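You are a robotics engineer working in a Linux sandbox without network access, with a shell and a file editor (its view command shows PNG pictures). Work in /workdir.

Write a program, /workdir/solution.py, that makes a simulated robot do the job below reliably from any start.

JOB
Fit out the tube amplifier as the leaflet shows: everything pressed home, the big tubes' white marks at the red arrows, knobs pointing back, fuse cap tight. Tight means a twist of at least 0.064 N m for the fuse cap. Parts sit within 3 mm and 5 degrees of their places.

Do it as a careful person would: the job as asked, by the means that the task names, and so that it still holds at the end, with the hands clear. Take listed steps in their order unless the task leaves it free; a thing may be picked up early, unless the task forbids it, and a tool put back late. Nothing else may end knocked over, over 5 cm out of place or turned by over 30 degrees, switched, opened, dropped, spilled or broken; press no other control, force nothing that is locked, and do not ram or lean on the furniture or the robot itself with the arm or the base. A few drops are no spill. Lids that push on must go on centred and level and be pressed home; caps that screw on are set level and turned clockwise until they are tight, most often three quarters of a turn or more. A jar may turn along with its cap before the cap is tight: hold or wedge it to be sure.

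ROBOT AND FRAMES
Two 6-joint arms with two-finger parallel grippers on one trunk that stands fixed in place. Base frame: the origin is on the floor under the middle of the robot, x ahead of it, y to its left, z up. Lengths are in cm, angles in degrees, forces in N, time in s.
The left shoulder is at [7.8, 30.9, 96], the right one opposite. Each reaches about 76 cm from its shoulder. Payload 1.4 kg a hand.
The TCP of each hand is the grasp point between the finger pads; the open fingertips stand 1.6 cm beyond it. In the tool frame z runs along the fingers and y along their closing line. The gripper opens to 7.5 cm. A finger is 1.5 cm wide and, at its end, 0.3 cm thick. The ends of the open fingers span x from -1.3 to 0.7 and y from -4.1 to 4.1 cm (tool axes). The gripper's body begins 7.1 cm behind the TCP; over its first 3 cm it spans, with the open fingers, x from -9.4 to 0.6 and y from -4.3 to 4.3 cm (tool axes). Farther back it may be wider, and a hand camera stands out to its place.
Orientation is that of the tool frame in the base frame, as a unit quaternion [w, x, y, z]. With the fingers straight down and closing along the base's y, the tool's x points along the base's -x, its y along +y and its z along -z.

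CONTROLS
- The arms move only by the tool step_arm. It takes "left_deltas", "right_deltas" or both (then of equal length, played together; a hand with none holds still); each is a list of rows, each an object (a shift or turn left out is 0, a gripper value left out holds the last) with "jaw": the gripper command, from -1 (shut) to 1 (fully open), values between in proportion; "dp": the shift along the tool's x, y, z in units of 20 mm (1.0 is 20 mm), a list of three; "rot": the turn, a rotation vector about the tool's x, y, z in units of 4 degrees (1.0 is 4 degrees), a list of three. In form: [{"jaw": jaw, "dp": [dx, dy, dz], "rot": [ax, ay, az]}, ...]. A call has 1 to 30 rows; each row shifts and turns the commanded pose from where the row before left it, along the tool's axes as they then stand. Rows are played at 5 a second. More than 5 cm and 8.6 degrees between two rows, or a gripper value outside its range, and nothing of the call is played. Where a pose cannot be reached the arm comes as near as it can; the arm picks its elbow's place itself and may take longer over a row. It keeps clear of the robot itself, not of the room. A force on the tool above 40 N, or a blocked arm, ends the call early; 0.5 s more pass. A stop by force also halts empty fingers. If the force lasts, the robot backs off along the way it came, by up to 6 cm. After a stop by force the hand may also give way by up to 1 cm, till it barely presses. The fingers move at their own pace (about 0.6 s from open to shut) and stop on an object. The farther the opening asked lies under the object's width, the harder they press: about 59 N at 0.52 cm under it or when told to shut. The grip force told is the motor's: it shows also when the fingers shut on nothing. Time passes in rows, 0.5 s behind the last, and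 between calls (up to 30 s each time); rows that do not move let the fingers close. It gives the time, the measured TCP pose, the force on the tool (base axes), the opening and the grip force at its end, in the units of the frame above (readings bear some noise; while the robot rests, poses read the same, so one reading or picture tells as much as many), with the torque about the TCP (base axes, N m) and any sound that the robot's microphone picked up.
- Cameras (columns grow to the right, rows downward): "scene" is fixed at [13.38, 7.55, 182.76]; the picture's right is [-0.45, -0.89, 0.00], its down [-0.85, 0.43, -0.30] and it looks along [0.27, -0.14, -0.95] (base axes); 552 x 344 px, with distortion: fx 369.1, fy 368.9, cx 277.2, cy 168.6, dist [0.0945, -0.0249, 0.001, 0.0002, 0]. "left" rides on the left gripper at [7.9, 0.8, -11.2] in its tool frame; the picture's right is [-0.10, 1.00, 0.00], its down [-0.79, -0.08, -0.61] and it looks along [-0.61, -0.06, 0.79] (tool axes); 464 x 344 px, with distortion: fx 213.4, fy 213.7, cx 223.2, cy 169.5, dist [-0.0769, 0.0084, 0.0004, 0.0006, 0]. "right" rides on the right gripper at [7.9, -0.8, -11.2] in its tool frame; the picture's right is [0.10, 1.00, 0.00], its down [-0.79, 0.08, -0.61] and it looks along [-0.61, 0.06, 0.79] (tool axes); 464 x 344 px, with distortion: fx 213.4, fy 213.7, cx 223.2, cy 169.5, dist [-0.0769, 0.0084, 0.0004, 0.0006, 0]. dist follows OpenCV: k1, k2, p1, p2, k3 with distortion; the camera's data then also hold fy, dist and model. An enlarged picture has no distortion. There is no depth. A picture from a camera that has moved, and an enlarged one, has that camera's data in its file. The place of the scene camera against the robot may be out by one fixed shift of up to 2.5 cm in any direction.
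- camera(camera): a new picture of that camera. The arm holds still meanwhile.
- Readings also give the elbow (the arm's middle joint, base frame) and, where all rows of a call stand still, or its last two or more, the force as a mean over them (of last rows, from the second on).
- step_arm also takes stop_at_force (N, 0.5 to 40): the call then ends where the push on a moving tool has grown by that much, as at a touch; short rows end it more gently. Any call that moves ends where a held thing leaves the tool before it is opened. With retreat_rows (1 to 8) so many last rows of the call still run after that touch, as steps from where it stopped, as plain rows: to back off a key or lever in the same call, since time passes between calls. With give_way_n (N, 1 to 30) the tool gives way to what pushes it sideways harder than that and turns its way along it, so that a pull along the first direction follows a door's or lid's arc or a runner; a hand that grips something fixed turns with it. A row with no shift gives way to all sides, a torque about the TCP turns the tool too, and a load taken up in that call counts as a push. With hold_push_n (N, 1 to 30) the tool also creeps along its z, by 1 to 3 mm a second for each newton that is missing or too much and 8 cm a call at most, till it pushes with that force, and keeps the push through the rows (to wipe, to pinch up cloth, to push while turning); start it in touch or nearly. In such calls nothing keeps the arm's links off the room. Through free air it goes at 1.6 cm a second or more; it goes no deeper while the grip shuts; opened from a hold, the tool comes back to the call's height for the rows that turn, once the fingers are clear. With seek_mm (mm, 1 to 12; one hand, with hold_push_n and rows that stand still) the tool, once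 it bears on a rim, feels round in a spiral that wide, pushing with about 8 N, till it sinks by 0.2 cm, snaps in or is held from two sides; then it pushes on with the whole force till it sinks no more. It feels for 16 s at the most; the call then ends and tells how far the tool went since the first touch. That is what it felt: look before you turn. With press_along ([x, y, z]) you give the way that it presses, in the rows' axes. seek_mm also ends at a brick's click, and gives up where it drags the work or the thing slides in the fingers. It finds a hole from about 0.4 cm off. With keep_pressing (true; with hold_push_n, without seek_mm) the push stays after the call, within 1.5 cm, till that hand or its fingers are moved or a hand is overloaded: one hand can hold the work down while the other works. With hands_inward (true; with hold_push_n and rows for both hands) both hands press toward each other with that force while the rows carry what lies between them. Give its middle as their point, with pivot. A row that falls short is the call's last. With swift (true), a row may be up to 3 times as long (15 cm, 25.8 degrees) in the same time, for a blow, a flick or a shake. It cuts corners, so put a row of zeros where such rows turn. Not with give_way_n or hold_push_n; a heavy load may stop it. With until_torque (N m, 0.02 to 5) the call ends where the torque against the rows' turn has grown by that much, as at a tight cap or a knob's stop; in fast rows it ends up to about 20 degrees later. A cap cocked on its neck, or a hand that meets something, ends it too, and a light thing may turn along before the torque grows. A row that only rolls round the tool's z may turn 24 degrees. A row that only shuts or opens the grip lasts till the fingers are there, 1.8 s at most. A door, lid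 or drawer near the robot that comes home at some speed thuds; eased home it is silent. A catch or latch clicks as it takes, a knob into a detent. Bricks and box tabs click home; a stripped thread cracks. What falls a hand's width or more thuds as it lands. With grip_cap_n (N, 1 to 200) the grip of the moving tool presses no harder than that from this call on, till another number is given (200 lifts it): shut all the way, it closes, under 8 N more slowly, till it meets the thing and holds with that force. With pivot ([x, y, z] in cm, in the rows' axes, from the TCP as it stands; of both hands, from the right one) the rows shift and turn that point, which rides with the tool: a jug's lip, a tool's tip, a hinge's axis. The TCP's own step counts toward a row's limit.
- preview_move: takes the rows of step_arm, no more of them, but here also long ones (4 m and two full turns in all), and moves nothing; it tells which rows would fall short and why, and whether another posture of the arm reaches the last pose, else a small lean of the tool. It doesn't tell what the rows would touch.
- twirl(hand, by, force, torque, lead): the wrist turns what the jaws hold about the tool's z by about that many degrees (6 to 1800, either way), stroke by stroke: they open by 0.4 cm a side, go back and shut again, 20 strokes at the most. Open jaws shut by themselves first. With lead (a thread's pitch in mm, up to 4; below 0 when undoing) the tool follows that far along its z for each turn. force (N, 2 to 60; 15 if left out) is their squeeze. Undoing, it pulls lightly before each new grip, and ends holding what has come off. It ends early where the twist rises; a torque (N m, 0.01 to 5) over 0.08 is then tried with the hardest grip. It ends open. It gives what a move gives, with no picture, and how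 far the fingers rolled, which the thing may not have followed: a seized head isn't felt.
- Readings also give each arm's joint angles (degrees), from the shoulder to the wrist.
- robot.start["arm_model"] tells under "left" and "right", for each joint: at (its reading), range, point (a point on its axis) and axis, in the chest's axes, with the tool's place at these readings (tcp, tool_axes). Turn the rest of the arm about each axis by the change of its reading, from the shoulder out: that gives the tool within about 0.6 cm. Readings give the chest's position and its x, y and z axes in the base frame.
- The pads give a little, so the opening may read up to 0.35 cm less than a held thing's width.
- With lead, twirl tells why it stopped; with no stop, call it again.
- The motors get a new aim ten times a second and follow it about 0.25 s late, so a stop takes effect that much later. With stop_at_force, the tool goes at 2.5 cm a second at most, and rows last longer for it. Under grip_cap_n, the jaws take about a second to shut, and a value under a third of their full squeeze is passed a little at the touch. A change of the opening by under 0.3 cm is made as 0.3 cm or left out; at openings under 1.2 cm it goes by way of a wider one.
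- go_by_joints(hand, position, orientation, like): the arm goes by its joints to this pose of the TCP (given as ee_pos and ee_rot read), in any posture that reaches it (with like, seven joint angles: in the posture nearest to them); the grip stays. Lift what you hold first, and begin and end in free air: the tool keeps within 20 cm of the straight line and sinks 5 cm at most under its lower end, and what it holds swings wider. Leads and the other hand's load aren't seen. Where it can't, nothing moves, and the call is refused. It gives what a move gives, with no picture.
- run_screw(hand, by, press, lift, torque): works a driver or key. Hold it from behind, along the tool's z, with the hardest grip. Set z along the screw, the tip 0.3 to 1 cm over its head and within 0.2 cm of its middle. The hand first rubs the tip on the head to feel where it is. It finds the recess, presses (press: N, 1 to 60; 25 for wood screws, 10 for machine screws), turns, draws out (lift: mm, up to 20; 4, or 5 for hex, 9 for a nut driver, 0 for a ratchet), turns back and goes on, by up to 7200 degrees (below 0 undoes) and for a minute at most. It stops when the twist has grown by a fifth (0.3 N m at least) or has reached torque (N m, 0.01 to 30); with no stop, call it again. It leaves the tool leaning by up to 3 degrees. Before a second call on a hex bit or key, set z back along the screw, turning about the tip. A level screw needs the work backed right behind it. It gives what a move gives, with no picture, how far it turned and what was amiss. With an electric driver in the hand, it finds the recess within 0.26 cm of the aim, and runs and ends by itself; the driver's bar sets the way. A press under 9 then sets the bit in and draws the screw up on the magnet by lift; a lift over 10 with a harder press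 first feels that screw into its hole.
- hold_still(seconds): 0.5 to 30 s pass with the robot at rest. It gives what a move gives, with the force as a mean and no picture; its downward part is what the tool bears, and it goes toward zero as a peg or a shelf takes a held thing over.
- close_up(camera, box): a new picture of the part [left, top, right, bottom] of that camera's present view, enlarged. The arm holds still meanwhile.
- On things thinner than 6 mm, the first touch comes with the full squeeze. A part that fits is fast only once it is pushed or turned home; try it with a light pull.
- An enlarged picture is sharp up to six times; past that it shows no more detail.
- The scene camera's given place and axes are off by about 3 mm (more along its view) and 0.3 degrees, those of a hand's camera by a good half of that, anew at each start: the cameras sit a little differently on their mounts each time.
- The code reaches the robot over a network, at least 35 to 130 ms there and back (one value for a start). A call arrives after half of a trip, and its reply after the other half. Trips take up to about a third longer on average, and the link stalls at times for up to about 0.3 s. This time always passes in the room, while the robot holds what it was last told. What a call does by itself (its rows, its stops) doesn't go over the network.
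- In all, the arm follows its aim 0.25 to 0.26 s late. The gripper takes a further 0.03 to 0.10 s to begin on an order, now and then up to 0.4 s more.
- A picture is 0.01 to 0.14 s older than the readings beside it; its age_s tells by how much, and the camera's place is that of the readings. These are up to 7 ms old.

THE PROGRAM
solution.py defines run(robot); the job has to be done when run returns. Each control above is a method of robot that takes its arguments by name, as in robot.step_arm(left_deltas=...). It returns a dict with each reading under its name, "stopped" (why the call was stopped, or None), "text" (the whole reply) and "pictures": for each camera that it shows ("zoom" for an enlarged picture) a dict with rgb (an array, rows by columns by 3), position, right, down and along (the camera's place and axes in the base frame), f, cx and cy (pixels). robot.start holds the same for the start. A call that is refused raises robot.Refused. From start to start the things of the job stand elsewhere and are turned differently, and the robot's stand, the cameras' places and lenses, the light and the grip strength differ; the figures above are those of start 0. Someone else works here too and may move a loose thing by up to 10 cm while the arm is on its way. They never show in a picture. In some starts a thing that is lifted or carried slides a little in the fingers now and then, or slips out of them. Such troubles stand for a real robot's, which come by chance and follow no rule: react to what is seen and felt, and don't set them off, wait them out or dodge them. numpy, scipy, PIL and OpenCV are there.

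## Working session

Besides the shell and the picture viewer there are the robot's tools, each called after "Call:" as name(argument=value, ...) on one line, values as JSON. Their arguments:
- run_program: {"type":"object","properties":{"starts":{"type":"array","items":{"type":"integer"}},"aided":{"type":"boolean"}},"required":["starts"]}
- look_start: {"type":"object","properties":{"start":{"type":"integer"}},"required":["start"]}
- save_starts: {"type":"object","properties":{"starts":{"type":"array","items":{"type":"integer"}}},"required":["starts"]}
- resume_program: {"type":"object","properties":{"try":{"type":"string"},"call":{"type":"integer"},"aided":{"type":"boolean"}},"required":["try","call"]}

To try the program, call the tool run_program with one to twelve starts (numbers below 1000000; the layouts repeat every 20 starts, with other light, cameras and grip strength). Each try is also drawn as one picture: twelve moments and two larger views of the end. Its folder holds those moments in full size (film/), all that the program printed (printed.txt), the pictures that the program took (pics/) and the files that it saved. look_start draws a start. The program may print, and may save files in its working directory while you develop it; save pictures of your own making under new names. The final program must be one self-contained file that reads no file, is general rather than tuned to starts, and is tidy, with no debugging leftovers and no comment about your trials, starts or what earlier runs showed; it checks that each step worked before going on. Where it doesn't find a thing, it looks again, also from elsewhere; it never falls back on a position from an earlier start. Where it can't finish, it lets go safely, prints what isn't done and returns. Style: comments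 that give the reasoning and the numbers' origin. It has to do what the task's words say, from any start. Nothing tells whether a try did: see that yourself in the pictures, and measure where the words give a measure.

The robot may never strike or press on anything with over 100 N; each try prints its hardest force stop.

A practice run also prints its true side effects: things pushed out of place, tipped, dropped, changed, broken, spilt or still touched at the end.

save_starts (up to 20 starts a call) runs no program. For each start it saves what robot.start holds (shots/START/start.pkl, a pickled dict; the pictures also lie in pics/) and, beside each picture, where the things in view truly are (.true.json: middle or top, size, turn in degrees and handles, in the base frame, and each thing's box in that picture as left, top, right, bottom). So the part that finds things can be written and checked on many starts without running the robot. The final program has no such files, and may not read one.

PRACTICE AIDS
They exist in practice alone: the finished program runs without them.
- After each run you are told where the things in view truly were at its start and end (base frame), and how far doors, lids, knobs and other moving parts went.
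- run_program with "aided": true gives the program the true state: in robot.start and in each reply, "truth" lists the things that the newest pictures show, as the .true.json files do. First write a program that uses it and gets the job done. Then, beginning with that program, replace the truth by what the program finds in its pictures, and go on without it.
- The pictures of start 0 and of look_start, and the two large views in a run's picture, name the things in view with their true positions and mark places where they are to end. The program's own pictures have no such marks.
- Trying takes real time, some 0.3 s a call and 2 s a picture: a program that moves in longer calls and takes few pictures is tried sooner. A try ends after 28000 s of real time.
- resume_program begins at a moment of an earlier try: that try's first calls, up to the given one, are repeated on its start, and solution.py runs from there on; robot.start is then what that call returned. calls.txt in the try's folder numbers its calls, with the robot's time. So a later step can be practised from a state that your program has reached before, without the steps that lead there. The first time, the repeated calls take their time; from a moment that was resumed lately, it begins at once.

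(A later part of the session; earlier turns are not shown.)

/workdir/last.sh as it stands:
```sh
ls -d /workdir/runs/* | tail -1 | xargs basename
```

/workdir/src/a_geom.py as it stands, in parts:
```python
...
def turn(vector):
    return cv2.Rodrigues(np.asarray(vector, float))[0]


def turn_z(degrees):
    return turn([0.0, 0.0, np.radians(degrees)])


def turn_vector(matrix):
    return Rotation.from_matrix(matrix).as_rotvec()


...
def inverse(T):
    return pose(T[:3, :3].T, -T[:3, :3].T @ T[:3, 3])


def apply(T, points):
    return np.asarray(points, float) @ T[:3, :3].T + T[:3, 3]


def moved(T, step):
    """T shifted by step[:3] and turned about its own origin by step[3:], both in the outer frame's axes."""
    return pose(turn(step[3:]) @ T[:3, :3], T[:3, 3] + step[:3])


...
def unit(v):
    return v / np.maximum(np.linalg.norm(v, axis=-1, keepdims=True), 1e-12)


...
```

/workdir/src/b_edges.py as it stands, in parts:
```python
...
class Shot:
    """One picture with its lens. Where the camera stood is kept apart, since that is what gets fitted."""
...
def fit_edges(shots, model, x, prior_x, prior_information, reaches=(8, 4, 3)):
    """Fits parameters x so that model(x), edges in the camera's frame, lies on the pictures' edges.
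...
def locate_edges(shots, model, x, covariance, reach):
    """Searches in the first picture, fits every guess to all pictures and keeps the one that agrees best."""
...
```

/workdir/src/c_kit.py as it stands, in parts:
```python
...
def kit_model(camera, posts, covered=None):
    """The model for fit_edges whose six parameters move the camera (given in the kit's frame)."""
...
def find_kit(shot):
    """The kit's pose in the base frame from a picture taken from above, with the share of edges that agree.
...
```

```bash
cd /workdir; cat > src/d_arm.py <<'E'


# ------------------------------------------------------------------ the arm

FULL_OPENING = 7.5
# One finger in the tool frame, as x, thickness outward from its inner face, z (measured in side views).
FINGER = np.array([(0.7, 0, 1.6), (-0.4, 0, 1.6), (0.7, 0.35, 1.6), (-0.4, 0.35, 1.6), (0.7, 0, -6.0), (0.7, 3.2, -6.0),
                   (-6.5, 0, -3.8), (-6.5, 2.6, -3.8), (-9.3, 0, -6.0), (-9.3, 3.2, -6.0)])
# Per joint, from the shoulder out: how far friction leaves it behind its command (measured on slow moves).
FRICTION = np.radians([0.3, 0.8, 0.7, 0.5, 0.4, 0.45])


def hand_rotation(yaw, tilt):
    """Closing line level; yaw (degrees) is where the hand faces, tilt how far the fingers rise toward there."""
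    return turn_z(yaw) @ turn([0, -np.radians(tilt), 0]) @ np.diag([-1.0, 1.0, -1.0])


class Chain:
    """The arm's six joints, from robot.start["arm_model"]."""

    def __init__(self, model, chest):
        self.joints = [i for i, (low, high) in enumerate(model["range"]) if high > low]
        self.rest = np.radians(model["at"])[self.joints]
        self.limits = np.radians(model["range"])[self.joints]
        self.points = apply(chest, model["point"])[self.joints]
        self.axes = unit(np.array(model["axis"])[self.joints] @ chest[:3, :3].T)
        self.tool = chest @ pose(Rotation.from_matrix(np.array(model["tool_axes"]).T).as_matrix(), model["tcp"])

    def walk(self, q):
        """The tool's pose, and each joint's point and axis."""
        T, points, axes = np.eye(4), np.empty((6, 3)), np.empty((6, 3))
        for i in range(6):
            points[i], axes[i] = apply(T, self.points[i]), T[:3, :3] @ self.axes[i]
            R = turn(self.axes[i] * (q[i] - self.rest[i]))
            T = T @ pose(R, self.points[i] - R @ self.points[i])
        return T @ self.tool, points, axes

    def pose(self, q):
        return self.walk(q)[0]

    def jacobian(self, q):
        T, points, axes = self.walk(q)
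        return np.vstack([np.cross(axes, T[:3, 3] - points).T, axes.T])

    def solve(self, T, q):
        """Joint angles near q that reach T, or None."""
        scale = np.array([1, 1, 1, 20, 20, 20.0])
        for _ in range(40):
            miss = gap(T, self.pose(q)) * scale
            if np.linalg.norm(miss) < 1e-3:
                return q
            J = self.jacobian(q) * scale[:, None]
            step = np.linalg.solve(J.T @ J + 0.05 * np.eye(6), J.T @ miss)
            q = np.clip(q + step * min(1, 0.35 / np.abs(step).max()), *self.limits.T)
        return None

    def room(self, q):
        """Degrees left to the nearest joint limit."""
        return np.degrees(np.minimum(q - self.limits[:, 0], self.limits[:, 1] - q).min())

    def leverage(self, q):
        """Gravity's lever on each joint, about 1 for a level forearm; the masses are rough guesses."""
        T, points, axes = self.walk(q)
        hand = 0.6 * points[5] + 0.4 * T[:3, 3]
        masses = np.array([hand, 0.25 * points[2] + 0.35 * points[3] + 0.4 * hand, 0.45 * points[3] + 0.55 * hand] + [hand] * 3)
        return (axes * np.cross(masses - points, -UP)).sum(1) / 30


class Calibration:
    """A Kalman filter from the motors' angles to where hand and camera truly are against the kit.

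    The links stand off their motors by a fixed angle, a sag under gravity and the gears' play; what these do
    not explain is slack, which is forgotten as the joint travels. Every look at the kit updates all of it.
    """
    OFFSET, SAG, PLAY, SLACK, KIT, MOUNT = (slice(6 * i, 6 * i + 6) for i in range(6))
    SLACK_SIZE = np.radians([0.15, 0.12, 0.12, 0.12, 0.1, 0.1])

    def __init__(self, chain, kit, mount):
        self.chain, self.kit, self.mount = chain, kit, mount
        self.x = np.zeros(36)
        self.x[self.SAG] = np.radians([0, 0.4, 0.8, 0.8, 0, 0])
        self.x[self.PLAY] = np.radians([0.15, 0, 0, 0, 0.08, 0.07])
        self.P = np.diag(np.r_[np.radians([1.0, 2.2, 2.2, 2.2, 1.5, 1.5]), np.radians([0.01, 0.8, 1.0, 1.0, 1.0, 0.1]),
                               np.radians([0.07, 0.05, 0.07, 0.04, 0.04, 0.03]), self.SLACK_SIZE,
                               1.2, 1.2, 0.6, np.radians([0.03, 0.03, 0.3]), 0.15, 0.15, 0.15, np.radians([0.2] * 3)] ** 2)

    def links(self, q, way, x):
        return q + x[self.OFFSET] + x[self.SAG] * self.chain.leverage(q) - x[self.PLAY] * way + x[self.SLACK]

    def tool(self, q, way, x=None):
        x = self.x if x is None else x
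        return inverse(moved(self.kit, x[self.KIT])) @ self.chain.pose(self.links(q, way, x))

    def camera_mount(self, x=None):
        return moved(self.mount, (self.x if x is None else x)[self.MOUNT])

    def camera(self, q, way, x=None):
        return self.tool(q, way, x) @ self.camera_mount(x)

    def motors(self, tool, way, q):
        """Motor angles near q that put the tool at this pose in the kit's frame, or None."""
        links = self.chain.solve(moved(self.kit, self.x[self.KIT]) @ tool, q)
        if links is None:
            return None
        q = links
        for _ in range(3):
            q = q + links - self.links(q, way, self.x)
        return q

    def travelled(self, angles):
        keep = np.ones(36)
        keep[self.SLACK] = np.exp(-np.abs(angles) / 0.25 - 0.05)
        self.x *= keep
        self.P *= np.outer(keep, keep)
        self.P[self.SLACK, self.SLACK] += np.diag((1 - keep[self.SLACK] ** 2) * self.SLACK_SIZE ** 2)

    def expect(self, q, way):
        """The camera's expected pose, how it depends on the state, and its covariance."""
        camera = self.camera(q, way)
        H = np.stack([gap(self.camera(q, way, self.x + 1e-5 * e), camera) / 1e-5 for e in np.eye(36)], 1)
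        return camera, H, H @ self.P @ H.T

    def learn(self, H, step, information):
        """Takes in a fit that had this filter's covariance as its prior."""
        S = H @ self.P @ H.T
        gain = self.P @ H.T @ np.linalg.inv(S)
        self.x += gain @ step
        self.P -= gain @ (S - np.linalg.inv(information)) @ gain.T
        self.P = (self.P + self.P.T) / 2


class Arm:
    """One arm with its camera. Poses are the true ones, in the kit's frame, unless they are called commands."""

    def __init__(self, robot, side, kit):
        self.robot, self.side = robot, side
        start = robot.start
        chest = pose(np.array(start["chest axes"], float).T, start["chest position"])
        self.chain = Chain(start["arm_model"][side], chest)
        self.q, self.way, self.calibration = self.chain.rest, np.zeros(6), None
        self.read(start)
        self.command = self.reading
        self.lead = np.zeros(6)
        view = Shot(start["pictures"][side])
        self.lens, self.size = (view.f, view.centre), view.size
        self.calibration = Calibration(self.chain, kit, inverse(self.reading) @ view.told)

    def read(self, reply):
        self.reply = reply
        w, x, y, z = reply[self.side + "_ee_rot"]
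        self.reading = pose(Rotation.from_quat([x, y, z, w]).as_matrix(), reply[self.side + "_ee_pos"])
        self.opening = reply[self.side + "_gripper_width"]
        self.force = np.array(reply[self.side + "_wrist_force"])
        told = np.radians(reply[self.side + "_joint angles"])[self.chain.joints]
        q = self.chain.solve(self.reading, told)       # the pose is told more finely than the angles
        q = told if q is None else q
        self.way = np.clip(self.way + (q - self.q) / np.radians(0.15), -1, 1)
        if self.calibration:
            self.calibration.travelled(q - self.q)
        self.q = q

    def tool(self):
        return self.calibration.tool(self.q, self.way)

    def camera(self):
        return self.calibration.camera(self.q, self.way)

    def motors(self, tool, way=None):
        return self.calibration.motors(tool, self.way if way is None else way, self.q)

    # -- moving

    def send(self, commands, opening=None, **options):
        """Plays commanded poses, one to a row; gives why the robot stopped early, or None."""
        for first in range(0, len(commands), 30):
            rows, last = [], self.command
            for T in commands[first:first + 30]:
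                step = inverse(last) @ T
                rows.append({"dp": (step[:3, 3] / 2).tolist(), "rot": (np.degrees(turn_vector(step[:3, :3])) / 4).tolist()})
                last = T
            if opening is not None:
                rows[0]["jaw"] = float(np.clip(2 * opening / FULL_OPENING - 1, -1, 1))
            self.read(self.robot.step_arm(**{self.side + "_deltas": rows}, **options))
            self.command = last
            off = gap(self.reading, last)
            fell_short = any("out of reach" in key for key in self.reply)
            if self.reply["stopped"] or fell_short or "hold_push_n" in options:
                self.command = self.reading         # the robot has given up the command
            if self.reply["stopped"] or fell_short:
                return self.reply["stopped"] or "out of reach"
        return None

    def commanded_angles(self):
        q = self.chain.solve(self.command, self.q)
        return self.q if q is None else q

    def ramp(self, q0, q1, pace):
        """Commands along the joints' straight way, easing in and out; pace is the mean cm to a row."""
        marks = [self.chain.pose(q0 + (q1 - q0) * t) for t in np.linspace(0, 1, 7)]
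        steps = np.array([gap(a, b) for a, b in zip(marks, marks[1:])])
        length, angle = np.linalg.norm(steps[:, :3], axis=1).max() * 6, np.linalg.norm(steps[:, 3:], axis=1).max() * 6
        count = int(np.ceil(max(length / pace, np.degrees(angle) / 5.3, 1)))      # peak 1.57 times the mean, under 8.6
        return [self.chain.pose(q0 + (q1 - q0) * (1 - np.cos(np.pi * i / count)) / 2) for i in range(1, count + 1)]

    def travel(self, tools, pace=3.0, opening=None):
        """A free move through these poses; good to about half a centimetre."""
        commands, q = [], self.commanded_angles()
        for tool in tools:
            goal = self.calibration.motors(tool, self.way, q)
            commands += self.ramp(q, goal, pace)
            q = goal
        return self.send(commands + commands[-1:], opening)

    def descent(self, q):
        """The joints' rates for going straight down."""
        return np.linalg.solve(self.chain.jacobian(q), [0, 0, -1.0, 0, 0, 0])

    def settle(self, tool, again=False):
        """Comes to rest at a pose, each joint arriving the way that it turns on going down.

        Friction and play then lie the same way every time, so what was missing at the last try (again) can
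        simply be added, and a descent from here starts without any joint sticking.
        """
        way = np.sign(self.descent(self.motors(tool)))
        goal = self.motors(tool, way)
        if not again:
            self.lead = FRICTION * way
        aim = goal + self.lead
        back = aim - way * (2.6 * FRICTION + np.radians(0.1))
        commands = self.ramp(self.commanded_angles(), back, 2.0)
        commands += [self.chain.pose(back + (aim - back) * t) for t in (0, 0.55, 0.8, 0.93, 1, 1)]
        stopped = self.send(commands)
        self.way = way
        self.lead = self.lead + goal - self.q
        return stopped

    # -- looking

    def covered(self, seen):
        """Which points, in the camera's frame, lie behind the gripper in the picture."""
        xy = seen[:, :2] / np.maximum(seen[:, 2:], 0.5)
        covered = xy[:, 1] > 0.3                      # the gripper's body
        for side in (-1, 1):
            corners = apply(inverse(self.calibration.camera_mount()), (FINGER + [0, self.opening / 2, 0]) * [1, side, 1])
            hull = cv2.convexHull(np.float32(corners[:, :2] / corners[:, 2:]), clockwise=False)[:, 0]
            along = unit(np.roll(hull, -1, 0) - hull)
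            offset = xy[:, None] - hull
            covered |= (along[:, 0] * offset[..., 1] - along[:, 1] * offset[..., 0] > -0.02).all(1)
        return covered

    def picture(self, box=None):
        if box is None:
            return Shot(self.robot.camera(camera=self.side)["pictures"][self.side])
        return Shot(self.robot.close_up(camera=self.side, box=[int(round(v)) for v in box])["pictures"]["zoom"])

    def close_up(self, points, least=78):
        """An enlarged picture that holds these points; 78 px of the view is the sixfold limit of sharpness."""
        seen = apply(inverse(self.camera()), points)
        pixels = seen[:, :2] / np.maximum(seen[:, 2:], 1) * self.lens[0] + self.lens[1]
        low, high = pixels.min(0), pixels.max(0)
        half = self.size * min(1, max(((high - low + 8) / self.size).max(), least / self.size[0])) / 2
        middle = np.clip((low + high) / 2, half, self.size - half)
        return self.picture([*(middle - half), *(middle + half)])

    def locate(self, shots, posts):
        """Finds the camera against the kit in these pictures, and learns from it. False if the kit wasn't found."""
        camera, H, covariance = self.calibration.expect(self.q, self.way)
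        model = kit_model(camera, posts, self.covered)
        precision, zero = np.linalg.inv(covariance), np.zeros(6)
        unsure = np.sqrt(covariance.diagonal()[3:].max()) > np.radians(0.7)
        fit = None
        if not unsure:
            rough = fit_edges(shots[:1], model, zero, zero, precision, (6, 4))
            fit = fit_edges(shots, model, rough.x, zero, precision, (5, 3))
        if unsure or fit.share < 0.7:
            wide = locate_edges(shots, model, zero, covariance * (1 if unsure else 9), 45)
            wide = fit_edges(shots, model, wide.x, zero, precision, (3,))
            fit = wide if unsure or wide.share > fit.share else fit
        self.fit = fit
        if fit.share < 0.5 or fit.hits < 60:
            return False
        self.calibration.learn(H, fit.x, fit.information)
        return True
E
cat > build.sh <<'E'
#!/bin/bash
# build.sh exp.py : src + dev logger + experiment
cd /workdir
cat src/[a-z]_*.py > solution.py
if [ -n "$1" ]; then cat devlog.py "$1" >> solution.py; fi
python3 -m py_compile solution.py
E
chmod +x build.sh
cat > devlog.py <<'E'

import pickle
np.set_printoptions(linewidth=200,suppress=True,precision=2)
class Log:
    def __init__(s,robot):
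        s.r=robot; s.start=robot.start; s.Refused=robot.Refused; s.log=[('start',{},s.strip(robot.start))]; s.n=0; s.last=robot.start
    def strip(s,r):
        o=dict(r); o['pictures']={k:dict(v) for k,v in r.get('pictures',{}).items()}
        for v in o['pictures'].values(): v['png']=cv2.imencode('.png',v.pop('rgb'))[1].tobytes()
        return o
    def __getattr__(s,n):
        def f(**k):
            r=getattr(s.r,n)(**k); s.n+=1; s.last=r; s.log.append((n,k,s.strip(r))); return r
        return f
    def note(s,**k): s.log.append(('note',pickle.loads(pickle.dumps(k)),{}))
    def save(s): pickle.dump(s.log,open('log.pkl','wb'))
def deg(g): return np.r_[g[:3],np.degrees(g[3:])]
E
cat > e1.py <<'E'
def run(robot):
    robot=Log(robot)
    try:
        kit,_=find_kit(Shot(robot.start['pictures']['scene']))
        a=Arm(robot,'right',kit)
        def look(tag,T=None):
            pre=a.tool()
            ok=a.locate([a.picture(),a.picture([116,10,348,182])],[])
            print(tag,ok,round(a.fit.share,2),a.fit.hits,'innov',deg(gap(a.tool(),pre)),'err',None if T is None else deg(gap(a.tool(),T)),'F',a.force,a.reply['clock'])
        T=pose(hand_rotation(10,15),(-10,-15,18)); a.travel([T]); look('first',T)
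        for p,y,t in [((-6.6,-6.5,4),20,40),((6,-12.5,6),15,40),((-6.6,4.5,4),30,42),((-14,-24,0),-30,35)]:
            T=pose(hand_rotation(y,t),p); U=pose(hand_rotation(y,t),(*p[:2],12)); a.travel([U,T]); look('travel',T)
            for i in range(4):
                a.settle(T,i>0); look('settle',T)
            for i in range(1,4):
                d=a.descent(a.q)*0.4; q=a.commanded_angles()
                a.send([a.chain.pose(q+d*t) for t in(0.5,1,1)]); look('down',moved(T,np.array([0,0,-0.4*i,0,0,0])))
            a.travel([U])
        # stiffness
        T=pose(hand_rotation(20,40),(4,-6,2.6)); a.travel([pose(T[:3,:3],(4,-6,12)),T],opening=0); look('t',T); a.settle(T); look('s',T); a.settle(T,True); look('s',T)
        q0=a.q.copy(); c0=a.commanded_angles(); C=a.command
        for i in range(1,14):
            U=moved(C,np.array([0,0,-0.3*i,0,0,0])); st=a.send([U,U,U]); 
            Jm=a.chain.jacobian(a.q); W=np.r_[a.force/100,a.reply['right_moment']]
            print('press',i,st,deg(gap(a.tool(),T)),'F',a.force,'M',a.reply['right_moment'],'dq',np.degrees(a.commanded_angles()-c0-a.q+q0),'tau',Jm.T@W)
            if i%4==0: look('pressed',T)
            if st or a.force[2]>25: break
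        a.travel([pose(T[:3,:3],(4,-6,12))])
    finally: robot.save()
E
./build.sh e1.py
```

```text
(no output)
```

Call:
run_program(starts=[6])

```text
start 6: the program ran to its end; ended at 103 s after 132 calls; force stops 0; side effects: none; picture: runs/007_start6/film.png
truly, at the start (base frame, cm): rectifier tube middle [53.0, 30.0, 79.6], turned -55.0 degrees; output tube middle [45.5, 22.5, 80.7], turned -140.0 degrees; output tube middle [45.5, 30.0, 80.7], turned -70.0 degrees; driver tube middle [59.5, -21.5, 78.6], turned -90.0 degrees; driver tube middle [59.5, -26.7, 78.6], turned -90.0 degrees; driver tube middle [59.5, -31.9, 78.6], turned -90.0 degrees; tube shield middle [52.0, -21.1, 78.4], turned -90.0 degrees; tube shield middle [52.0, -26.7, 78.4], turned -90.0 degrees; tube shield middle [52.0, -32.3, 78.4], turned -90.0 degrees; fuse cap middle [60.0, 24.0, 76.6], turned -90.0 degrees; pointer knob middle [43.7, -12.8, 76.4], turned -65.0 degrees; pointer knob middle [43.7, -18.6, 76.4], turned -130.0 degrees; pointer knob middle [43.7, -24.4, 76.4], turned -25.0 degrees; pointer knob middle [43.7, -30.2, 76.4], turned -105.0 degrees
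truly, at the end (base frame, cm): rectifier tube middle [53.0, 30.0, 79.6], turned -55.0 degrees; output tube middle [45.5, 22.5, 80.7], turned -140.0 degrees; output tube middle [45.5, 30.0, 80.7], turned -70.0 degrees; driver tube middle [59.5, -21.5, 78.6], turned -90.0 degrees; driver tube middle [59.5, -26.7, 78.6], turned -90.0 degrees; driver tube middle [59.5, -31.9, 78.6], turned -90.0 degrees; tube shield middle [52.0, -21.1, 78.4], turned -90.0 degrees; tube shield middle [52.0, -26.7, 78.4], turned -90.0 degrees; tube shield middle [52.0, -32.3, 78.4], turned -90.0 degrees; fuse cap middle [60.0, 24.0, 76.6], turned -90.0 degrees; pointer knob middle [43.7, -12.8, 76.4], turned -65.0 degrees; pointer knob middle [43.7, -18.6, 76.4], turned -130.0 degrees; pointer knob middle [43.7, -24.4, 76.4], turned -25.0 degrees; pointer knob middle [43.7, -30.2, 76.4], turned -105.0 degrees; amplifier chassis middle [58.0, 0.0, 81.2], turned -90.0 degrees; amplifier kit board middle [55.0, 0.0, 75.7], turned -90.0 degrees
-0.14  0.05]
press 2 None [ 0.09 -0.48 -0.5  -0.13  0.   -0.36] F [0.5 0.3 1.1] M [-0.02, 0.04, -0.02] dq [-0.02  0.42 -0.22 -0.2   0.03  0.09] tau [ 0.03 -0.68 -0.52 -0.22  0.01  0.01]
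press 3 None [ 0.14 -0.47 -0.89 -0.24  0.16 -0.42] F [-0.6 -1.3  1.3] M [-0.01, 0.03, 0.0] dq [-0.07  0.08  0.32 -0.58 -0.09  0.06] tau [-0.58 -0.6  -0.15  0.09  0.17 -0.05]
press 4 None [ 0.23 -0.42 -0.88 -0.11 -0.08 -0.38] F [ 0.3 -0.3  0.7] M [0.0, 0.03, 0.02] dq [-0.06  0.28  0.52 -0.7  -0.02  0.08] tau [-0.22 -0.41 -0.27 -0.09  0.05 -0.03]
pressed True 0.81 203 innov [-0.01 -0.04  0.04  0.03  0.01 -0.1 ] err [ 0.22 -0.46 -0.84 -0.08 -0.07 -0.48] F [ 0.3 -0.3  0.7] 90.8
press 5 None [ 0.3  -0.41 -0.85 -0.02 -0.33 -0.46] F [ 0.4 -0.6  2.2] M [0.0, 0.03, 0.0] dq [-0.09  0.5   0.65 -0.81 -0.09  0.1 ] tau [-0.44 -1.3  -0.83 -0.29  0.13 -0.03]
press 6 None [ 0.4  -0.34 -0.86  0.18 -0.69 -0.49] F [-0.9 -1.7  4.1] M [-0.01, 0.03, -0.07] dq [-0.11  0.79  0.56 -0.62 -0.11  0.02] tau [-0.81 -2.21 -1.09 -0.2   0.3  -0.01]
press 7 None [ 0.51 -0.28 -0.88  0.33 -1.03 -0.45] F [-0.9 -1.   3.7] M [-0.02, 0.06, 0.0] dq [-0.09  1.02  0.57 -0.48 -0.06  0.06] tau [-0.34 -1.99 -0.99 -0.18  0.13 -0.04]
press 8 None [ 0.59 -0.24 -0.91  0.39 -1.27 -0.44] F [-0.5 -1.3  3.4] M [0.0, 0.0, 0.03] dq [-0.13  1.24  0.67 -0.55 -0.13  0.09] tau [-0.58 -1.9  -1.01 -0.26  0.18 -0.07]
pressed True 0.76 175 innov [ 0.03 -0.    0.05  0.06 -0.07 -0.01] err [ 0.61 -0.25 -0.86  0.45 -1.34 -0.45] F [-0.5 -1.3  3.4] 95.6
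press 9 None [ 0.7  -0.2  -0.89  0.63 -1.68 -0.5 ] F [-1.6 -1.1  5.1] M [0.0, 0.04, -0.01] dq [-0.13  1.56  0.51 -0.33 -0.14  0.01] tau [-0.23 -2.77 -1.36 -0.28  0.12 -0.02]
press 10 None [ 0.83 -0.13 -0.91  0.78 -2.01 -0.44] F [-1.3 -1.3  3.8] M [0.01, 0.08, -0.05] dq [-0.09  1.71  0.7  -0.29 -0.08  0.07] tau [-0.46 -1.99 -0.9  -0.11  0.16  0.02]
press 11 None [ 0.94 -0.08 -0.93  0.89 -2.23 -0.43] F [-0.8 -0.2  5.4] M [0.01, 0.05, -0.02] dq [-0.11  1.86  0.96 -0.43 -0.04  0.07] tau [ 0.07 -3.11 -1.79 -0.55  0.03  0.03]
press 12 None [ 1.07 -0.01 -0.95  1.06 -2.63 -0.37] F [-1.6 -1.6  5.6] M [0.0, 0.06, -0.01] dq [-0.1   2.11  0.92 -0.21  0.01  0.13] tau [-0.52 -3.05 -1.5  -0.31  0.19 -0.03]
pressed True 0.72 153 innov [ 0.02 -0.    0.05  0.02 -0.09 -0.02] err [ 1.09 -0.02 -0.9   1.08 -2.72 -0.39] F [-1.6 -1.6  5.6] 100.4
press 13 None [ 1.22  0.05 -0.93  1.26 -3.05 -0.44] F [-1.6 -1.1  6.4] M [0.01, 0.04, 0.01] dq [-0.11  2.3   0.99 -0.09 -0.    0.04] tau [-0.22 -3.59 -1.89 -0.5   0.11 -0.02]
```

```bash
cd /workdir; cat runs/$(./last.sh)/printed.txt | sed 's/  */ /g'
```

```text
first True 0.92 968 innov [-0.17 -1.68 0.51 2. 2.02 -0.28] err [-0.22 -2.01 0.66 2.26 1.98 -0.05] F [-0.1 -0.2 -0.8] 4.8
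travel True 0.87 547 innov [ 0.14 0.08 0.07 -0.07 0.18 0.17] err [ 0.31 0.16 0.79 0.72 -0.01 -0.2 ] F [ 0.5 0.2 -0.1] 7.9
settle True 0.86 517 innov [ 0.01 0.04 0.01 -0.01 -0.04 0.09] err [ 0. -0.08 -0.15 -0.05 0.04 -0.03] F [-0.1 0. -0.1] 10.0
settle True 0.85 523 innov [ 0.01 -0.01 0.01 0. -0.03 -0.02] err [ 0.06 -0.09 0.08 0.67 0.3 0.28] F [-0.7 0.3 0.6] 12.3
settle True 0.85 505 innov [-0. -0.01 -0.01 -0.03 0.02 -0.01] err [ 0.14 -0.22 -0.12 -0.59 -0.17 0.42] F [ 0.6 -1.1 1.5] 14.7
settle True 0.86 506 innov [-0. 0.01 -0.01 0.02 0.02 -0.06] err [-0.12 -0.06 -0.1 -0.5 -0.13 -0.4 ] F [-0.1 -0.2 0.8] 17.0
down True 0.85 484 innov [-0. 0.02 0.02 -0. -0.03 0.01] err [-0.17 -0.06 -0.02 -0.51 -0.06 -0.38] F [0.7 0.4 0.3] 18.3
down True 0.84 455 innov [-0.03 0.01 -0.03 -0.02 0.05 -0.02] err [-0.17 -0.04 -0.06 -0.53 -0.01 -0.39] F [-0.1 0.4 0.4] 19.6
down True 0.83 433 innov [ 0.01 -0.02 -0.01 -0.03 -0. -0.02] err [-0.21 -0.06 -0.07 -0.55 -0.02 -0.41] F [0.6 0.3 0.2] 20.9
travel True 0.94 151 innov [ 0. 0.09 -0.02 0.01 -0.05 0.05] err [ 0.05 0.35 0.96 0.38 -0.78 -0.19] F [0.7 0.4 1.1] 25.4
settle True 0.95 167 innov [-0. -0.01 -0.01 0.01 0.04 -0.07] err [-0.06 -0.01 -0.3 0.02 0.33 -0.22] F [ 0. -0.7 1.8] 27.7
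settle True 0.9 161 innov [-0.02 0.01 -0.04 -0.04 0.06 0.01] err [ 0.03 -0.58 -0.28 0.35 0.34 -1.12] F [ 0.6 -0.2 0.2] 30.0
settle True 0.95 152 innov [ 0.02 0.02 0.03 0.04 -0.05 -0.02] err [ 0.18 0.3 0.49 -0.09 -0.71 0.06] F [-1.6 -0.3 1.1] 32.3
settle True 0.91 167 innov [-0.03 0.02 -0.03 0.02 0.07 -0.02] err [-0.06 -0.45 -0.26 -0.72 0.23 0.19] F [-0.1 0.4 0.8] 34.7
down True 0.9 169 innov [ 0.02 -0.03 0. -0.01 -0.03 -0.01] err [-0.16 -0.47 -0.25 -0.76 0.45 0.17] F [ 1.1 -0.3 -0.1] 36.0
down True 0.91 169 innov [-0.02 -0.01 -0.01 -0.02 0.04 -0.02] err [-0.11 -0.44 -0.09 -0.63 0.15 0.2 ] F [ 1. -0.3 0. ] 37.3
down True 0.88 165 innov [ 0. 0.02 0.02 0.02 -0.01 0.01] err [-0.1 -0.41 -0.04 -0.64 0.24 0.3 ] F [ 0. -0.6 -0.3] 38.6
travel True 0.88 532 innov [-0.02 -0.02 -0.14 -0.08 0.12 0.19] err [ 0.19 -0.07 0.7 0.33 -0.17 0.47] F [-0.4 0.2 1.1] 43.0
settle True 0.86 487 innov [ 0.05 -0.02 0.01 0.02 -0.03 0.03] err [-0. -0.19 -0.33 -0.31 0.21 0.03] F [0.8 0.5 0. ] 45.4
settle True 0.87 501 innov [-0. -0.03 -0.02 -0.02 0.02 0.07] err [ 0.31 -0.42 0.01 -0.12 -0.26 0.14] F [ 0.2 -0.8 0.2] 47.7
settle True 0.87 505 innov [-0.02 0.02 -0.02 0.02 0.02 0.02] err [ 0.1 -0.23 -0.01 -0.45 -0.44 -0.32] F [-0.1 0.4 1. ] 50.0
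settle True 0.89 525 innov [ 0.01 0.01 -0.01 0.01 -0. 0.05] err [-0.18 0.48 0.13 0.07 -0.2 0.13] F [-2.4 -0.2 0.8] 52.3
down True 0.86 501 innov [ 0. 0. -0.01 -0.03 -0.04 -0.03] err [-0.23 0.41 0.16 -0.06 0.11 0.18] F [0. 0.4 0.9] 53.7
down True 0.88 507 innov [-0.03 0.02 -0.03 0. 0.03 0.03] err [-0.27 0.37 0. -0.23 0.23 0.13] F [-0.7 -0.8 0.9] 55.0
down True 0.87 474 innov [ 0. -0.01 0. -0.04 -0.01 -0.01] err [-0.27 0.37 0.03 -0.32 0.34 0.12] F [ 0.3 -0.3 0.4] 56.3
travel True 0.74 257 innov [-0.04 -0.07 0.27 0.63 -0.28 0.13] err [ 0.15 0.22 0.62 1.22 -0.78 0.78] F [ 0.1 -0.6 0.2] 62.2
settle True 0.66 187 innov [-0.05 -0. 0.01 -0.01 0.03 0.04] err [-0.22 -0.03 -0.35 0.01 0.36 -0.02] F [ 1.1 -0.7 0.6] 64.3
settle True 0.63 192 innov [-0. 0.03 0. -0. -0. 0.08] err [-0.11 0.39 -0.06 0.16 -0.1 0.25] F [-0.4 0.4 -0.1] 66.8
settle True 0.67 202 innov [ 0. -0.02 0.01 -0.1 -0.03 -0.01] err [0.09 0.23 0.07 0.73 0.25 0.17] F [0. 0.5 0.8] 69.2
settle True 0.69 214 innov [-0.01 0.01 -0.02 0.03 0.06 0.06] err [-0.05 -0.47 -0.03 -0.89 -0.19 -0.09] F [-0.7 -0.3 0.7] 71.6
down True 0.65 189 innov [-0.03 0.01 0.02 0.01 0. 0.02] err [-0.08 -0.47 0.06 -0.94 -0.06 -0.11] F [-0.1 -0.1 0.6] 73.0
down True 0.62 163 innov [-0.01 -0.01 0.01 0.01 -0.01 -0.04] err [-0.1 -0.46 0.06 -0.93 0.06 -0.06] F [ 0.1 -0.2 0.2] 74.5
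down True 0.59 152 innov [-0. 0.01 -0.01 0. 0.01 0.02] err [-0.03 -0.44 0.12 -0.86 -0.21 -0.09] F [-0.7 -0.4 0.7] 75.8
t True 0.87 218 innov [-0.03 -0. 0. 0. 0.05 0.04] err [ 0.3 -0.11 0.97 0.26 -0.53 -0.86] F [0.1 0.3 0.4] 81.4
s True 0.82 217 innov [-0.01 -0.02 -0.02 -0.03 -0.02 -0.03] err [-0.01 -0.08 -0.27 -0.08 0.02 0.17] F [-1.6 -0.1 0.3] 83.7
s True 0.85 218 innov [-0.02 -0. -0.01 -0.02 0.01 -0. ] err [ 0.18 -0.52 -0.15 -0.1 0.02 -0.51] F [-0.2 -0.2 0.3] 86.0
press 1 None [ 0.04 -0.52 -0.38 -0.23 0.15 -0.43] F [0. 0.8 0. ] M [0.02, 0.01, 0.0] dq [-0.07 0.28 -0.3 -0.16 -0.09 0.06] tau [ 0.45 -0.04 -0.09 -0.07 -0.14 0.05]
press 2 None [ 0.09 -0.48 -0.5 -0.13 0. -0.36] F [0.5 0.3 1.1] M [-0.02, 0.04, -0.02] dq [-0.02 0.42 -0.22 -0.2 0.03 0.09] tau [ 0.03 -0.68 -0.52 -0.22 0.01 0.01]
press 3 None [ 0.14 -0.47 -0.89 -0.24 0.16 -0.42] F [-0.6 -1.3 1.3] M [-0.01, 0.03, 0.0] dq [-0.07 0.08 0.32 -0.58 -0.09 0.06] tau [-0.58 -0.6 -0.15 0.09 0.17 -0.05]
press 4 None [ 0.23 -0.42 -0.88 -0.11 -0.08 -0.38] F [ 0.3 -0.3 0.7] M [0.0, 0.03, 0.02] dq [-0.06 0.28 0.52 -0.7 -0.02 0.08] tau [-0.22 -0.41 -0.27 -0.09 0.05 -0.03]
pressed True 0.81 203 innov [-0.01 -0.04 0.04 0.03 0.01 -0.1 ] err [ 0.22 -0.46 -0.84 -0.08 -0.07 -0.48] F [ 0.3 -0.3 0.7] 90.8
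press 5 None [ 0.3 -0.41 -0.85 -0.02 -0.33 -0.46] F [ 0.4 -0.6 2.2] M [0.0, 0.03, 0.0] dq [-0.09 0.5 0.65 -0.81 -0.09 0.1 ] tau [-0.44 -1.3 -0.83 -0.29 0.13 -0.03]
press 6 None [ 0.4 -0.34 -0.86 0.18 -0.69 -0.49] F [-0.9 -1.7 4.1] M [-0.01, 0.03, -0.07] dq [-0.11 0.79 0.56 -0.62 -0.11 0.02] tau [-0.81 -2.21 -1.09 -0.2 0.3 -0.01]
press 7 None [ 0.51 -0.28 -0.88 0.33 -1.03 -0.45] F [-0.9 -1. 3.7] M [-0.02, 0.06, 0.0] dq [-0.09 1.02 0.57 -0.48 -0.06 0.06] tau [-0.34 -1.99 -0.99 -0.18 0.13 -0.04]
press 8 None [ 0.59 -0.24 -0.91 0.39 -1.27 -0.44] F [-0.5 -1.3 3.4] M [0.0, 0.0, 0.03] dq [-0.13 1.24 0.67 -0.55 -0.13 0.09] tau [-0.58 -1.9 -1.01 -0.26 0.18 -0.07]
pressed True 0.76 175 innov [ 0.03 -0. 0.05 0.06 -0.07 -0.01] err [ 0.61 -0.25 -0.86 0.45 -1.34 -0.45] F [-0.5 -1.3 3.4] 95.6
press 9 None [ 0.7 -0.2 -0.89 0.63 -1.68 -0.5 ] F [-1.6 -1.1 5.1] M [0.0, 0.04, -0.01] dq [-0.13 1.56 0.51 -0.33 -0.14 0.01] tau [-0.23 -2.77 -1.36 -0.28 0.12 -0.02]
press 10 None [ 0.83 -0.13 -0.91 0.78 -2.01 -0.44] F [-1.3 -1.3 3.8] M [0.01, 0.08, -0.05] dq [-0.09 1.71 0.7 -0.29 -0.08 0.07] tau [-0.46 -1.99 -0.9 -0.11 0.16 0.02]
press 11 None [ 0.94 -0.08 -0.93 0.89 -2.23 -0.43] F [-0.8 -0.2 5.4] M [0.01, 0.05, -0.02] dq [-0.11 1.86 0.96 -0.43 -0.04 0.07] tau [ 0.07 -3.11 -1.79 -0.55 0.03 0.03]
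press 12 None [ 1.07 -0.01 -0.95 1.06 -2.63 -0.37] F [-1.6 -1.6 5.6] M [0.0, 0.06, -0.01] dq [-0.1 2.11 0.92 -0.21 0.01 0.13] tau [-0.52 -3.05 -1.5 -0.31 0.19 -0.03]
pressed True 0.72 153 innov [ 0.02 -0. 0.05 0.02 -0.09 -0.02] err [ 1.09 -0.02 -0.9 1.08 -2.72 -0.39] F [-1.6 -1.6 5.6] 100.4
press 13 None [ 1.22 0.05 -0.93 1.26 -3.05 -0.44] F [-1.6 -1.1 6.4] M [0.01, 0.04, 0.01] dq [-0.11 2.3 0.99 -0.09 -0. 0.04] tau [-0.22 -3.59 -1.89 -0.5 0.11 -0.02]
```

```bash
cd /workdir; cat > e2.py <<'E'
def run(robot):
    robot=Log(robot)
    try:
        kit,_=find_kit(Shot(robot.start['pictures']['scene']))
        a=Arm(robot,'right',kit)
        T=pose(hand_rotation(20,40),(-2,-8,9)); a.travel([pose(T[:3,:3],(-5,-15,18)),T])
        c=a.commanded_angles(); P=a.chain.pose; way=np.sign(a.descent(c)); print('way',way,np.degrees(c))
        def rep(tag): print(tag,np.degrees(a.q-c)*way,deg(gap(a.reading,P(c)))[:3])
        for k in list(range(-4,14))+list(range(12,-14,-1)):
            q=c+way*FRICTION*k*0.2; a.send([P(q)]); rep('stair %5.1f'%(k*0.2))
        rng=np.random.default_rng(0)
        def test(name,amps,n=7,fr=FRICTION):
            E=[];D=[]
            for i in range(n):
                a.send([P(c+rng.normal(size=6)*0.012)]*2+[P(c+way*fr*x) for x in amps]); E.append(np.degrees(a.q-c)*way); D.append(gap(a.reading,P(c))[:3])
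            print(name,'mean',np.mean(E,0),'sd',np.std(E,0),'xyz sd',np.std(D,0))
        test('fast',[-2.7,-2.7,-1.2,-.55,-.2,0,0])
        test('slow',[-4,-4]+list(np.linspace(-4,0,10))+[0])
        test('ease',[-8,-8]+list(-8*np.linspace(1,0,10)**2)+[0])
        test('ease2',[-14,-14]+list(-14*np.linspace(1,0,8)**2)+[0])
        test('const',[-8,-8]+list(np.linspace(-8,0,7))+[0])
        test('dith',[2.5*(-1)**i*(1-i/12) for i in range(13)]+[0])
        test('dithL',[2.0*(-1)**i*(1-i/24) for i in range(25)]+[0])
        test('dith2',[1.6*(-1)**(i//2)*(1-(i//2)/10) for i in range(20)]+[0])
        test('dithB',[4*(-1)**i*(0.8**i) for i in range(13)]+[0])
    finally: robot.save()
E
./build.sh e2.py
```

```text
(no output)
```

Call:
run_program(starts=[6])

```text
start 6: the program crashed; ended at 57 s after 53 calls; force stops 0; side effects: none; picture: runs/008_start6/film.png
truly, at the start (base frame, cm): rectifier tube middle [53.0, 30.0, 79.6], turned -55.0 degrees; output tube middle [45.5, 22.5, 80.7], turned -140.0 degrees; output tube middle [45.5, 30.0, 80.7], turned -70.0 degrees; driver tube middle [59.5, -21.5, 78.6], turned -90.0 degrees; driver tube middle [59.5, -26.7, 78.6], turned -90.0 degrees; driver tube middle [59.5, -31.9, 78.6], turned -90.0 degrees; tube shield middle [52.0, -21.1, 78.4], turned -90.0 degrees; tube shield middle [52.0, -26.7, 78.4], turned -90.0 degrees; tube shield middle [52.0, -32.3, 78.4], turned -90.0 degrees; fuse cap middle [60.0, 24.0, 76.6], turned -90.0 degrees; pointer knob middle [43.7, -12.8, 76.4], turned -65.0 degrees; pointer knob middle [43.7, -18.6, 76.4], turned -130.0 degrees; pointer knob middle [43.7, -24.4, 76.4], turned -25.0 degrees; pointer knob middle [43.7, -30.2, 76.4], turned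 -105.0 degrees
truly, at the end (base frame, cm): rectifier tube middle [53.0, 30.0, 79.6], turned -55.0 degrees; output tube middle [45.5, 22.5, 80.7], turned -140.0 degrees; output tube middle [45.5, 30.0, 80.7], turned -70.0 degrees; driver tube middle [59.5, -21.5, 78.6], turned -90.0 degrees; driver tube middle [59.5, -26.7, 78.6], turned -90.0 degrees; driver tube middle [59.5, -31.9, 78.6], turned -90.0 degrees; tube shield middle [52.0, -21.1, 78.4], turned -90.0 degrees; tube shield middle [52.0, -26.7, 78.4], turned -90.0 degrees; tube shield middle [52.0, -32.3, 78.4], turned -90.0 degrees; fuse cap middle [60.0, 24.0, 76.6], turned -90.0 degrees; pointer knob middle [43.7, -12.8, 76.4], turned -65.0 degrees; pointer knob middle [43.7, -18.6, 76.4], turned -130.0 degrees; pointer knob middle [43.7, -24.4, 76.4], turned -25.0 degrees; pointer knob middle [43.7, -30.2, 76.4], turned -105.0 degrees; amplifier chassis middle [58.0, 0.0, 81.2], turned -90.0 degrees; amplifier kit board middle [55.0, 0.0, 75.7], turned -90.0 degrees
0.6 [0.31 1.23 1.03 0.44 0.33 0.89] [-0.6   0.24 -1.69]
stair   0.4 [0.22 1.26 0.83 0.26 0.46 0.61] [-0.55  0.19 -1.63]
stair   0.2 [0.22 1.17 0.69 0.39 0.36 0.66] [-0.42  0.21 -1.43]
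stair   0.0 [0.19 1.2  0.52 0.21 0.35 0.39] [-0.39  0.17 -1.38]
stair  -0.2 [ 0.2   1.16  0.04 -0.17  0.33  0.36] [-0.3   0.21 -1.12]
stair  -0.4 [ 0.21  0.82 -0.05 -0.18  0.06  0.13] [-0.2   0.16 -0.76]
stair  -0.6 [ 0.14  0.79  0.   -0.16  0.11  0.07] [-0.19  0.1  -0.76]
stair  -0.8 [ 0.07  0.66 -0.39 -0.33  0.05  0.08] [-0.03  0.08 -0.42]
stair  -1.0 [-0.01  0.61 -0.63 -0.54 -0.17  0.03] [ 0.06 -0.04 -0.27]
stair  -1.2 [-0.08  0.38 -0.78 -0.69 -0.09 -0.27] [ 0.12 -0.08  0.01]
stair  -1.4 [-0.16  0.1  -0.93 -0.79 -0.34 -0.36] [ 0.23 -0.21  0.34]
stair  -1.6 [-0.23  0.07 -0.98 -0.94 -0.41 -0.43] [ 0.24 -0.3   0.37]
stair  -1.8 [-0.44 -0.43 -0.85 -0.78 -0.24 -0.63] [ 0.34 -0.44  0.78]
stair  -2.0 [-0.45 -0.66 -0.84 -0.8  -0.43 -0.86] [ 0.38 -0.52  0.98]
stair  -2.2 [-0.47 -0.58 -1.21 -1.19 -0.4  -0.87] [ 0.4  -0.52  1.06]
stair  -2.4 [-0.42 -0.73 -1.35 -1.07 -0.91 -0.8 ] [ 0.54 -0.56  1.32]
stair  -2.6 [-0.55 -0.83 -1.65 -1.35 -0.74 -0.87] [ 0.61 -0.62  1.55]
fast mean [-0.21 -0.57 -0.44 -0.11 -0.31 -0.47] sd [0.07 0.1  0.28 0.22 0.08 0.1 ] xyz sd [0.07 0.05 0.16]
Traceback (most recent call last):
  File "solution.py", line 736, in run
    test('slow',[-4,-4]+list(np.linspace(-4,0,10))+[0])
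    ~~~~^^^^^^^^^^^^^^^^^^^^^^^^^^^^^^^^^^^^^^^^^^^^^^^
  File "solution.py", line 733, in test
    a.send([P(c+rng.normal(size=6)*0.012)]*2+[P(c+way*fr*x) for x in amps]); E.append(np.degrees(a.q-c)*way); D.append(gap(a.reading,P(c))[:3])
    ~~~~~~^^^^^^^^^^^^^^^^^^^^^^^^^^^^^^^^^^^^^^^^^^^^^^^^^^^^^^^^^^^^^^^^^
  File "solution.py", line 601, in send
    self.read(self.robot.step_arm(**{self.side + "_deltas": rows}, **options))
              ~~~~~~~~~~~~~~~~~~~^^^^^^^^^^^^^^^^^^^^^^^^^^^^^^^^^^^^^^^^^^^^
  File "solution.py", line 714, in f
    r=getattr(s.r,n)(**k); s.n+=1; s.last=r; s.log.append((n,k,s.strip(r))); return r
Refused: row 3 steps farther than a row can; nothing moved
```

```bash
cd /workdir; cat runs/$(./last.sh)/printed.txt | sed 's/  */ /g' | head -45
```

```text
way [ 1. 1. 1. -1. -1. 1.] [23.08 35.79 81.51 21.2 91.75 2.13]
stair -0.8 [-0.23 -0.66 0.15 -0.52 0.12 -0.49] [-0.1 -0.28 0.39]
stair -0.6 [-0.12 -0.57 -0.06 -0.56 -0.08 -0.46] [-0.05 -0.21 0.44]
stair -0.4 [-0.09 -0.66 0.15 -0.27 -0.05 -0.32] [-0.05 -0.16 0.45]
stair -0.2 [-0.09 -0.61 0.05 -0.32 -0.05 -0.32] [-0.03 -0.15 0.46]
stair 0.0 [-0.13 -0.61 0.15 -0.2 0.08 -0.31] [-0.03 -0.15 0.42]
stair 0.2 [-0.11 -0.57 0.11 -0.08 0.15 -0.27] [ 0.01 -0.09 0.44]
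stair 0.4 [-0.05 -0.39 0.44 0.17 0.04 -0.22] [-0.08 -0.09 0.11]
stair 0.6 [-0. -0.33 0.41 0.09 -0. -0.07] [-0.11 -0.06 0.06]
stair 0.8 [-0.04 -0.22 0.55 0.25 0.21 0.11] [-0.14 -0.03 -0.1 ]
stair 1.0 [0.14 0.05 0.62 0.36 0.03 0.23] [-0.21 0.08 -0.37]
stair 1.2 [ 0.24 -0.04 0.88 0.54 0.11 0.24] [-0.3 0.17 -0.41]
stair 1.4 [0.26 0.21 0.78 0.47 0.2 0.45] [-0.33 0.23 -0.59]
stair 1.6 [0.3 0.44 0.88 0.54 0.25 0.41] [-0.39 0.26 -0.85]
stair 1.8 [0.38 0.64 1.01 0.66 0.27 0.76] [-0.47 0.34 -1.09]
stair 2.0 [0.42 0.83 1.11 0.73 0.33 0.71] [-0.53 0.37 -1.31]
stair 2.2 [0.4 0.89 1.73 1.09 0.52 0.77] [-0.71 0.33 -1.69]
stair 2.4 [0.52 0.99 1.93 1.53 0.62 0.93] [-0.72 0.5 -1.81]
stair 2.6 [0.51 1.31 1.81 1.44 0.89 0.78] [-0.76 0.54 -2.05]
stair 2.4 [0.55 1.32 1.93 1.4 0.73 0.91] [-0.83 0.52 -2.14]
stair 2.2 [0.45 1.37 1.9 1.43 0.76 0.94] [-0.78 0.45 -2.16]
stair 2.0 [0.53 1.32 1.91 1.38 0.75 0.89] [-0.82 0.5 -2.13]
stair 1.8 [0.49 1.31 1.89 1.34 0.63 0.94] [-0.8 0.44 -2.12]
stair 1.6 [0.54 1.32 1.55 0.85 0.66 0.9 ] [-0.83 0.48 -2.01]
stair 1.4 [0.39 1.26 1.62 0.87 0.71 0.89] [-0.8 0.36 -2. ]
stair 1.2 [0.33 1.2 1.3 0.75 0.67 0.9 ] [-0.66 0.34 -1.77]
stair 1.0 [0.35 1.27 1.18 0.66 0.59 0.78] [-0.64 0.34 -1.77]
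stair 0.8 [0.29 1.22 1.07 0.5 0.48 0.8 ] [-0.61 0.26 -1.7 ]
stair 0.6 [0.31 1.23 1.03 0.44 0.33 0.89] [-0.6 0.24 -1.69]
stair 0.4 [0.22 1.26 0.83 0.26 0.46 0.61] [-0.55 0.19 -1.63]
stair 0.2 [0.22 1.17 0.69 0.39 0.36 0.66] [-0.42 0.21 -1.43]
stair 0.0 [0.19 1.2 0.52 0.21 0.35 0.39] [-0.39 0.17 -1.38]
stair -0.2 [ 0.2 1.16 0.04 -0.17 0.33 0.36] [-0.3 0.21 -1.12]
stair -0.4 [ 0.21 0.82 -0.05 -0.18 0.06 0.13] [-0.2 0.16 -0.76]
stair -0.6 [ 0.14 0.79 0. -0.16 0.11 0.07] [-0.19 0.1 -0.76]
stair -0.8 [ 0.07 0.66 -0.39 -0.33 0.05 0.08] [-0.03 0.08 -0.42]
stair -1.0 [-0.01 0.61 -0.63 -0.54 -0.17 0.03] [ 0.06 -0.04 -0.27]
stair -1.2 [-0.08 0.38 -0.78 -0.69 -0.09 -0.27] [ 0.12 -0.08 0.01]
stair -1.4 [-0.16 0.1 -0.93 -0.79 -0.34 -0.36] [ 0.23 -0.21 0.34]
stair -1.6 [-0.23 0.07 -0.98 -0.94 -0.41 -0.43] [ 0.24 -0.3 0.37]
stair -1.8 [-0.44 -0.43 -0.85 -0.78 -0.24 -0.63] [ 0.34 -0.44 0.78]
stair -2.0 [-0.45 -0.66 -0.84 -0.8 -0.43 -0.86] [ 0.38 -0.52 0.98]
stair -2.2 [-0.47 -0.58 -1.21 -1.19 -0.4 -0.87] [ 0.4 -0.52 1.06]
stair -2.4 [-0.42 -0.73 -1.35 -1.07 -0.91 -0.8 ] [ 0.54 -0.56 1.32]
stair -2.6 [-0.55 -0.83 -1.65 -1.35 -0.74 -0.87] [ 0.61 -0.62 1.55]
```

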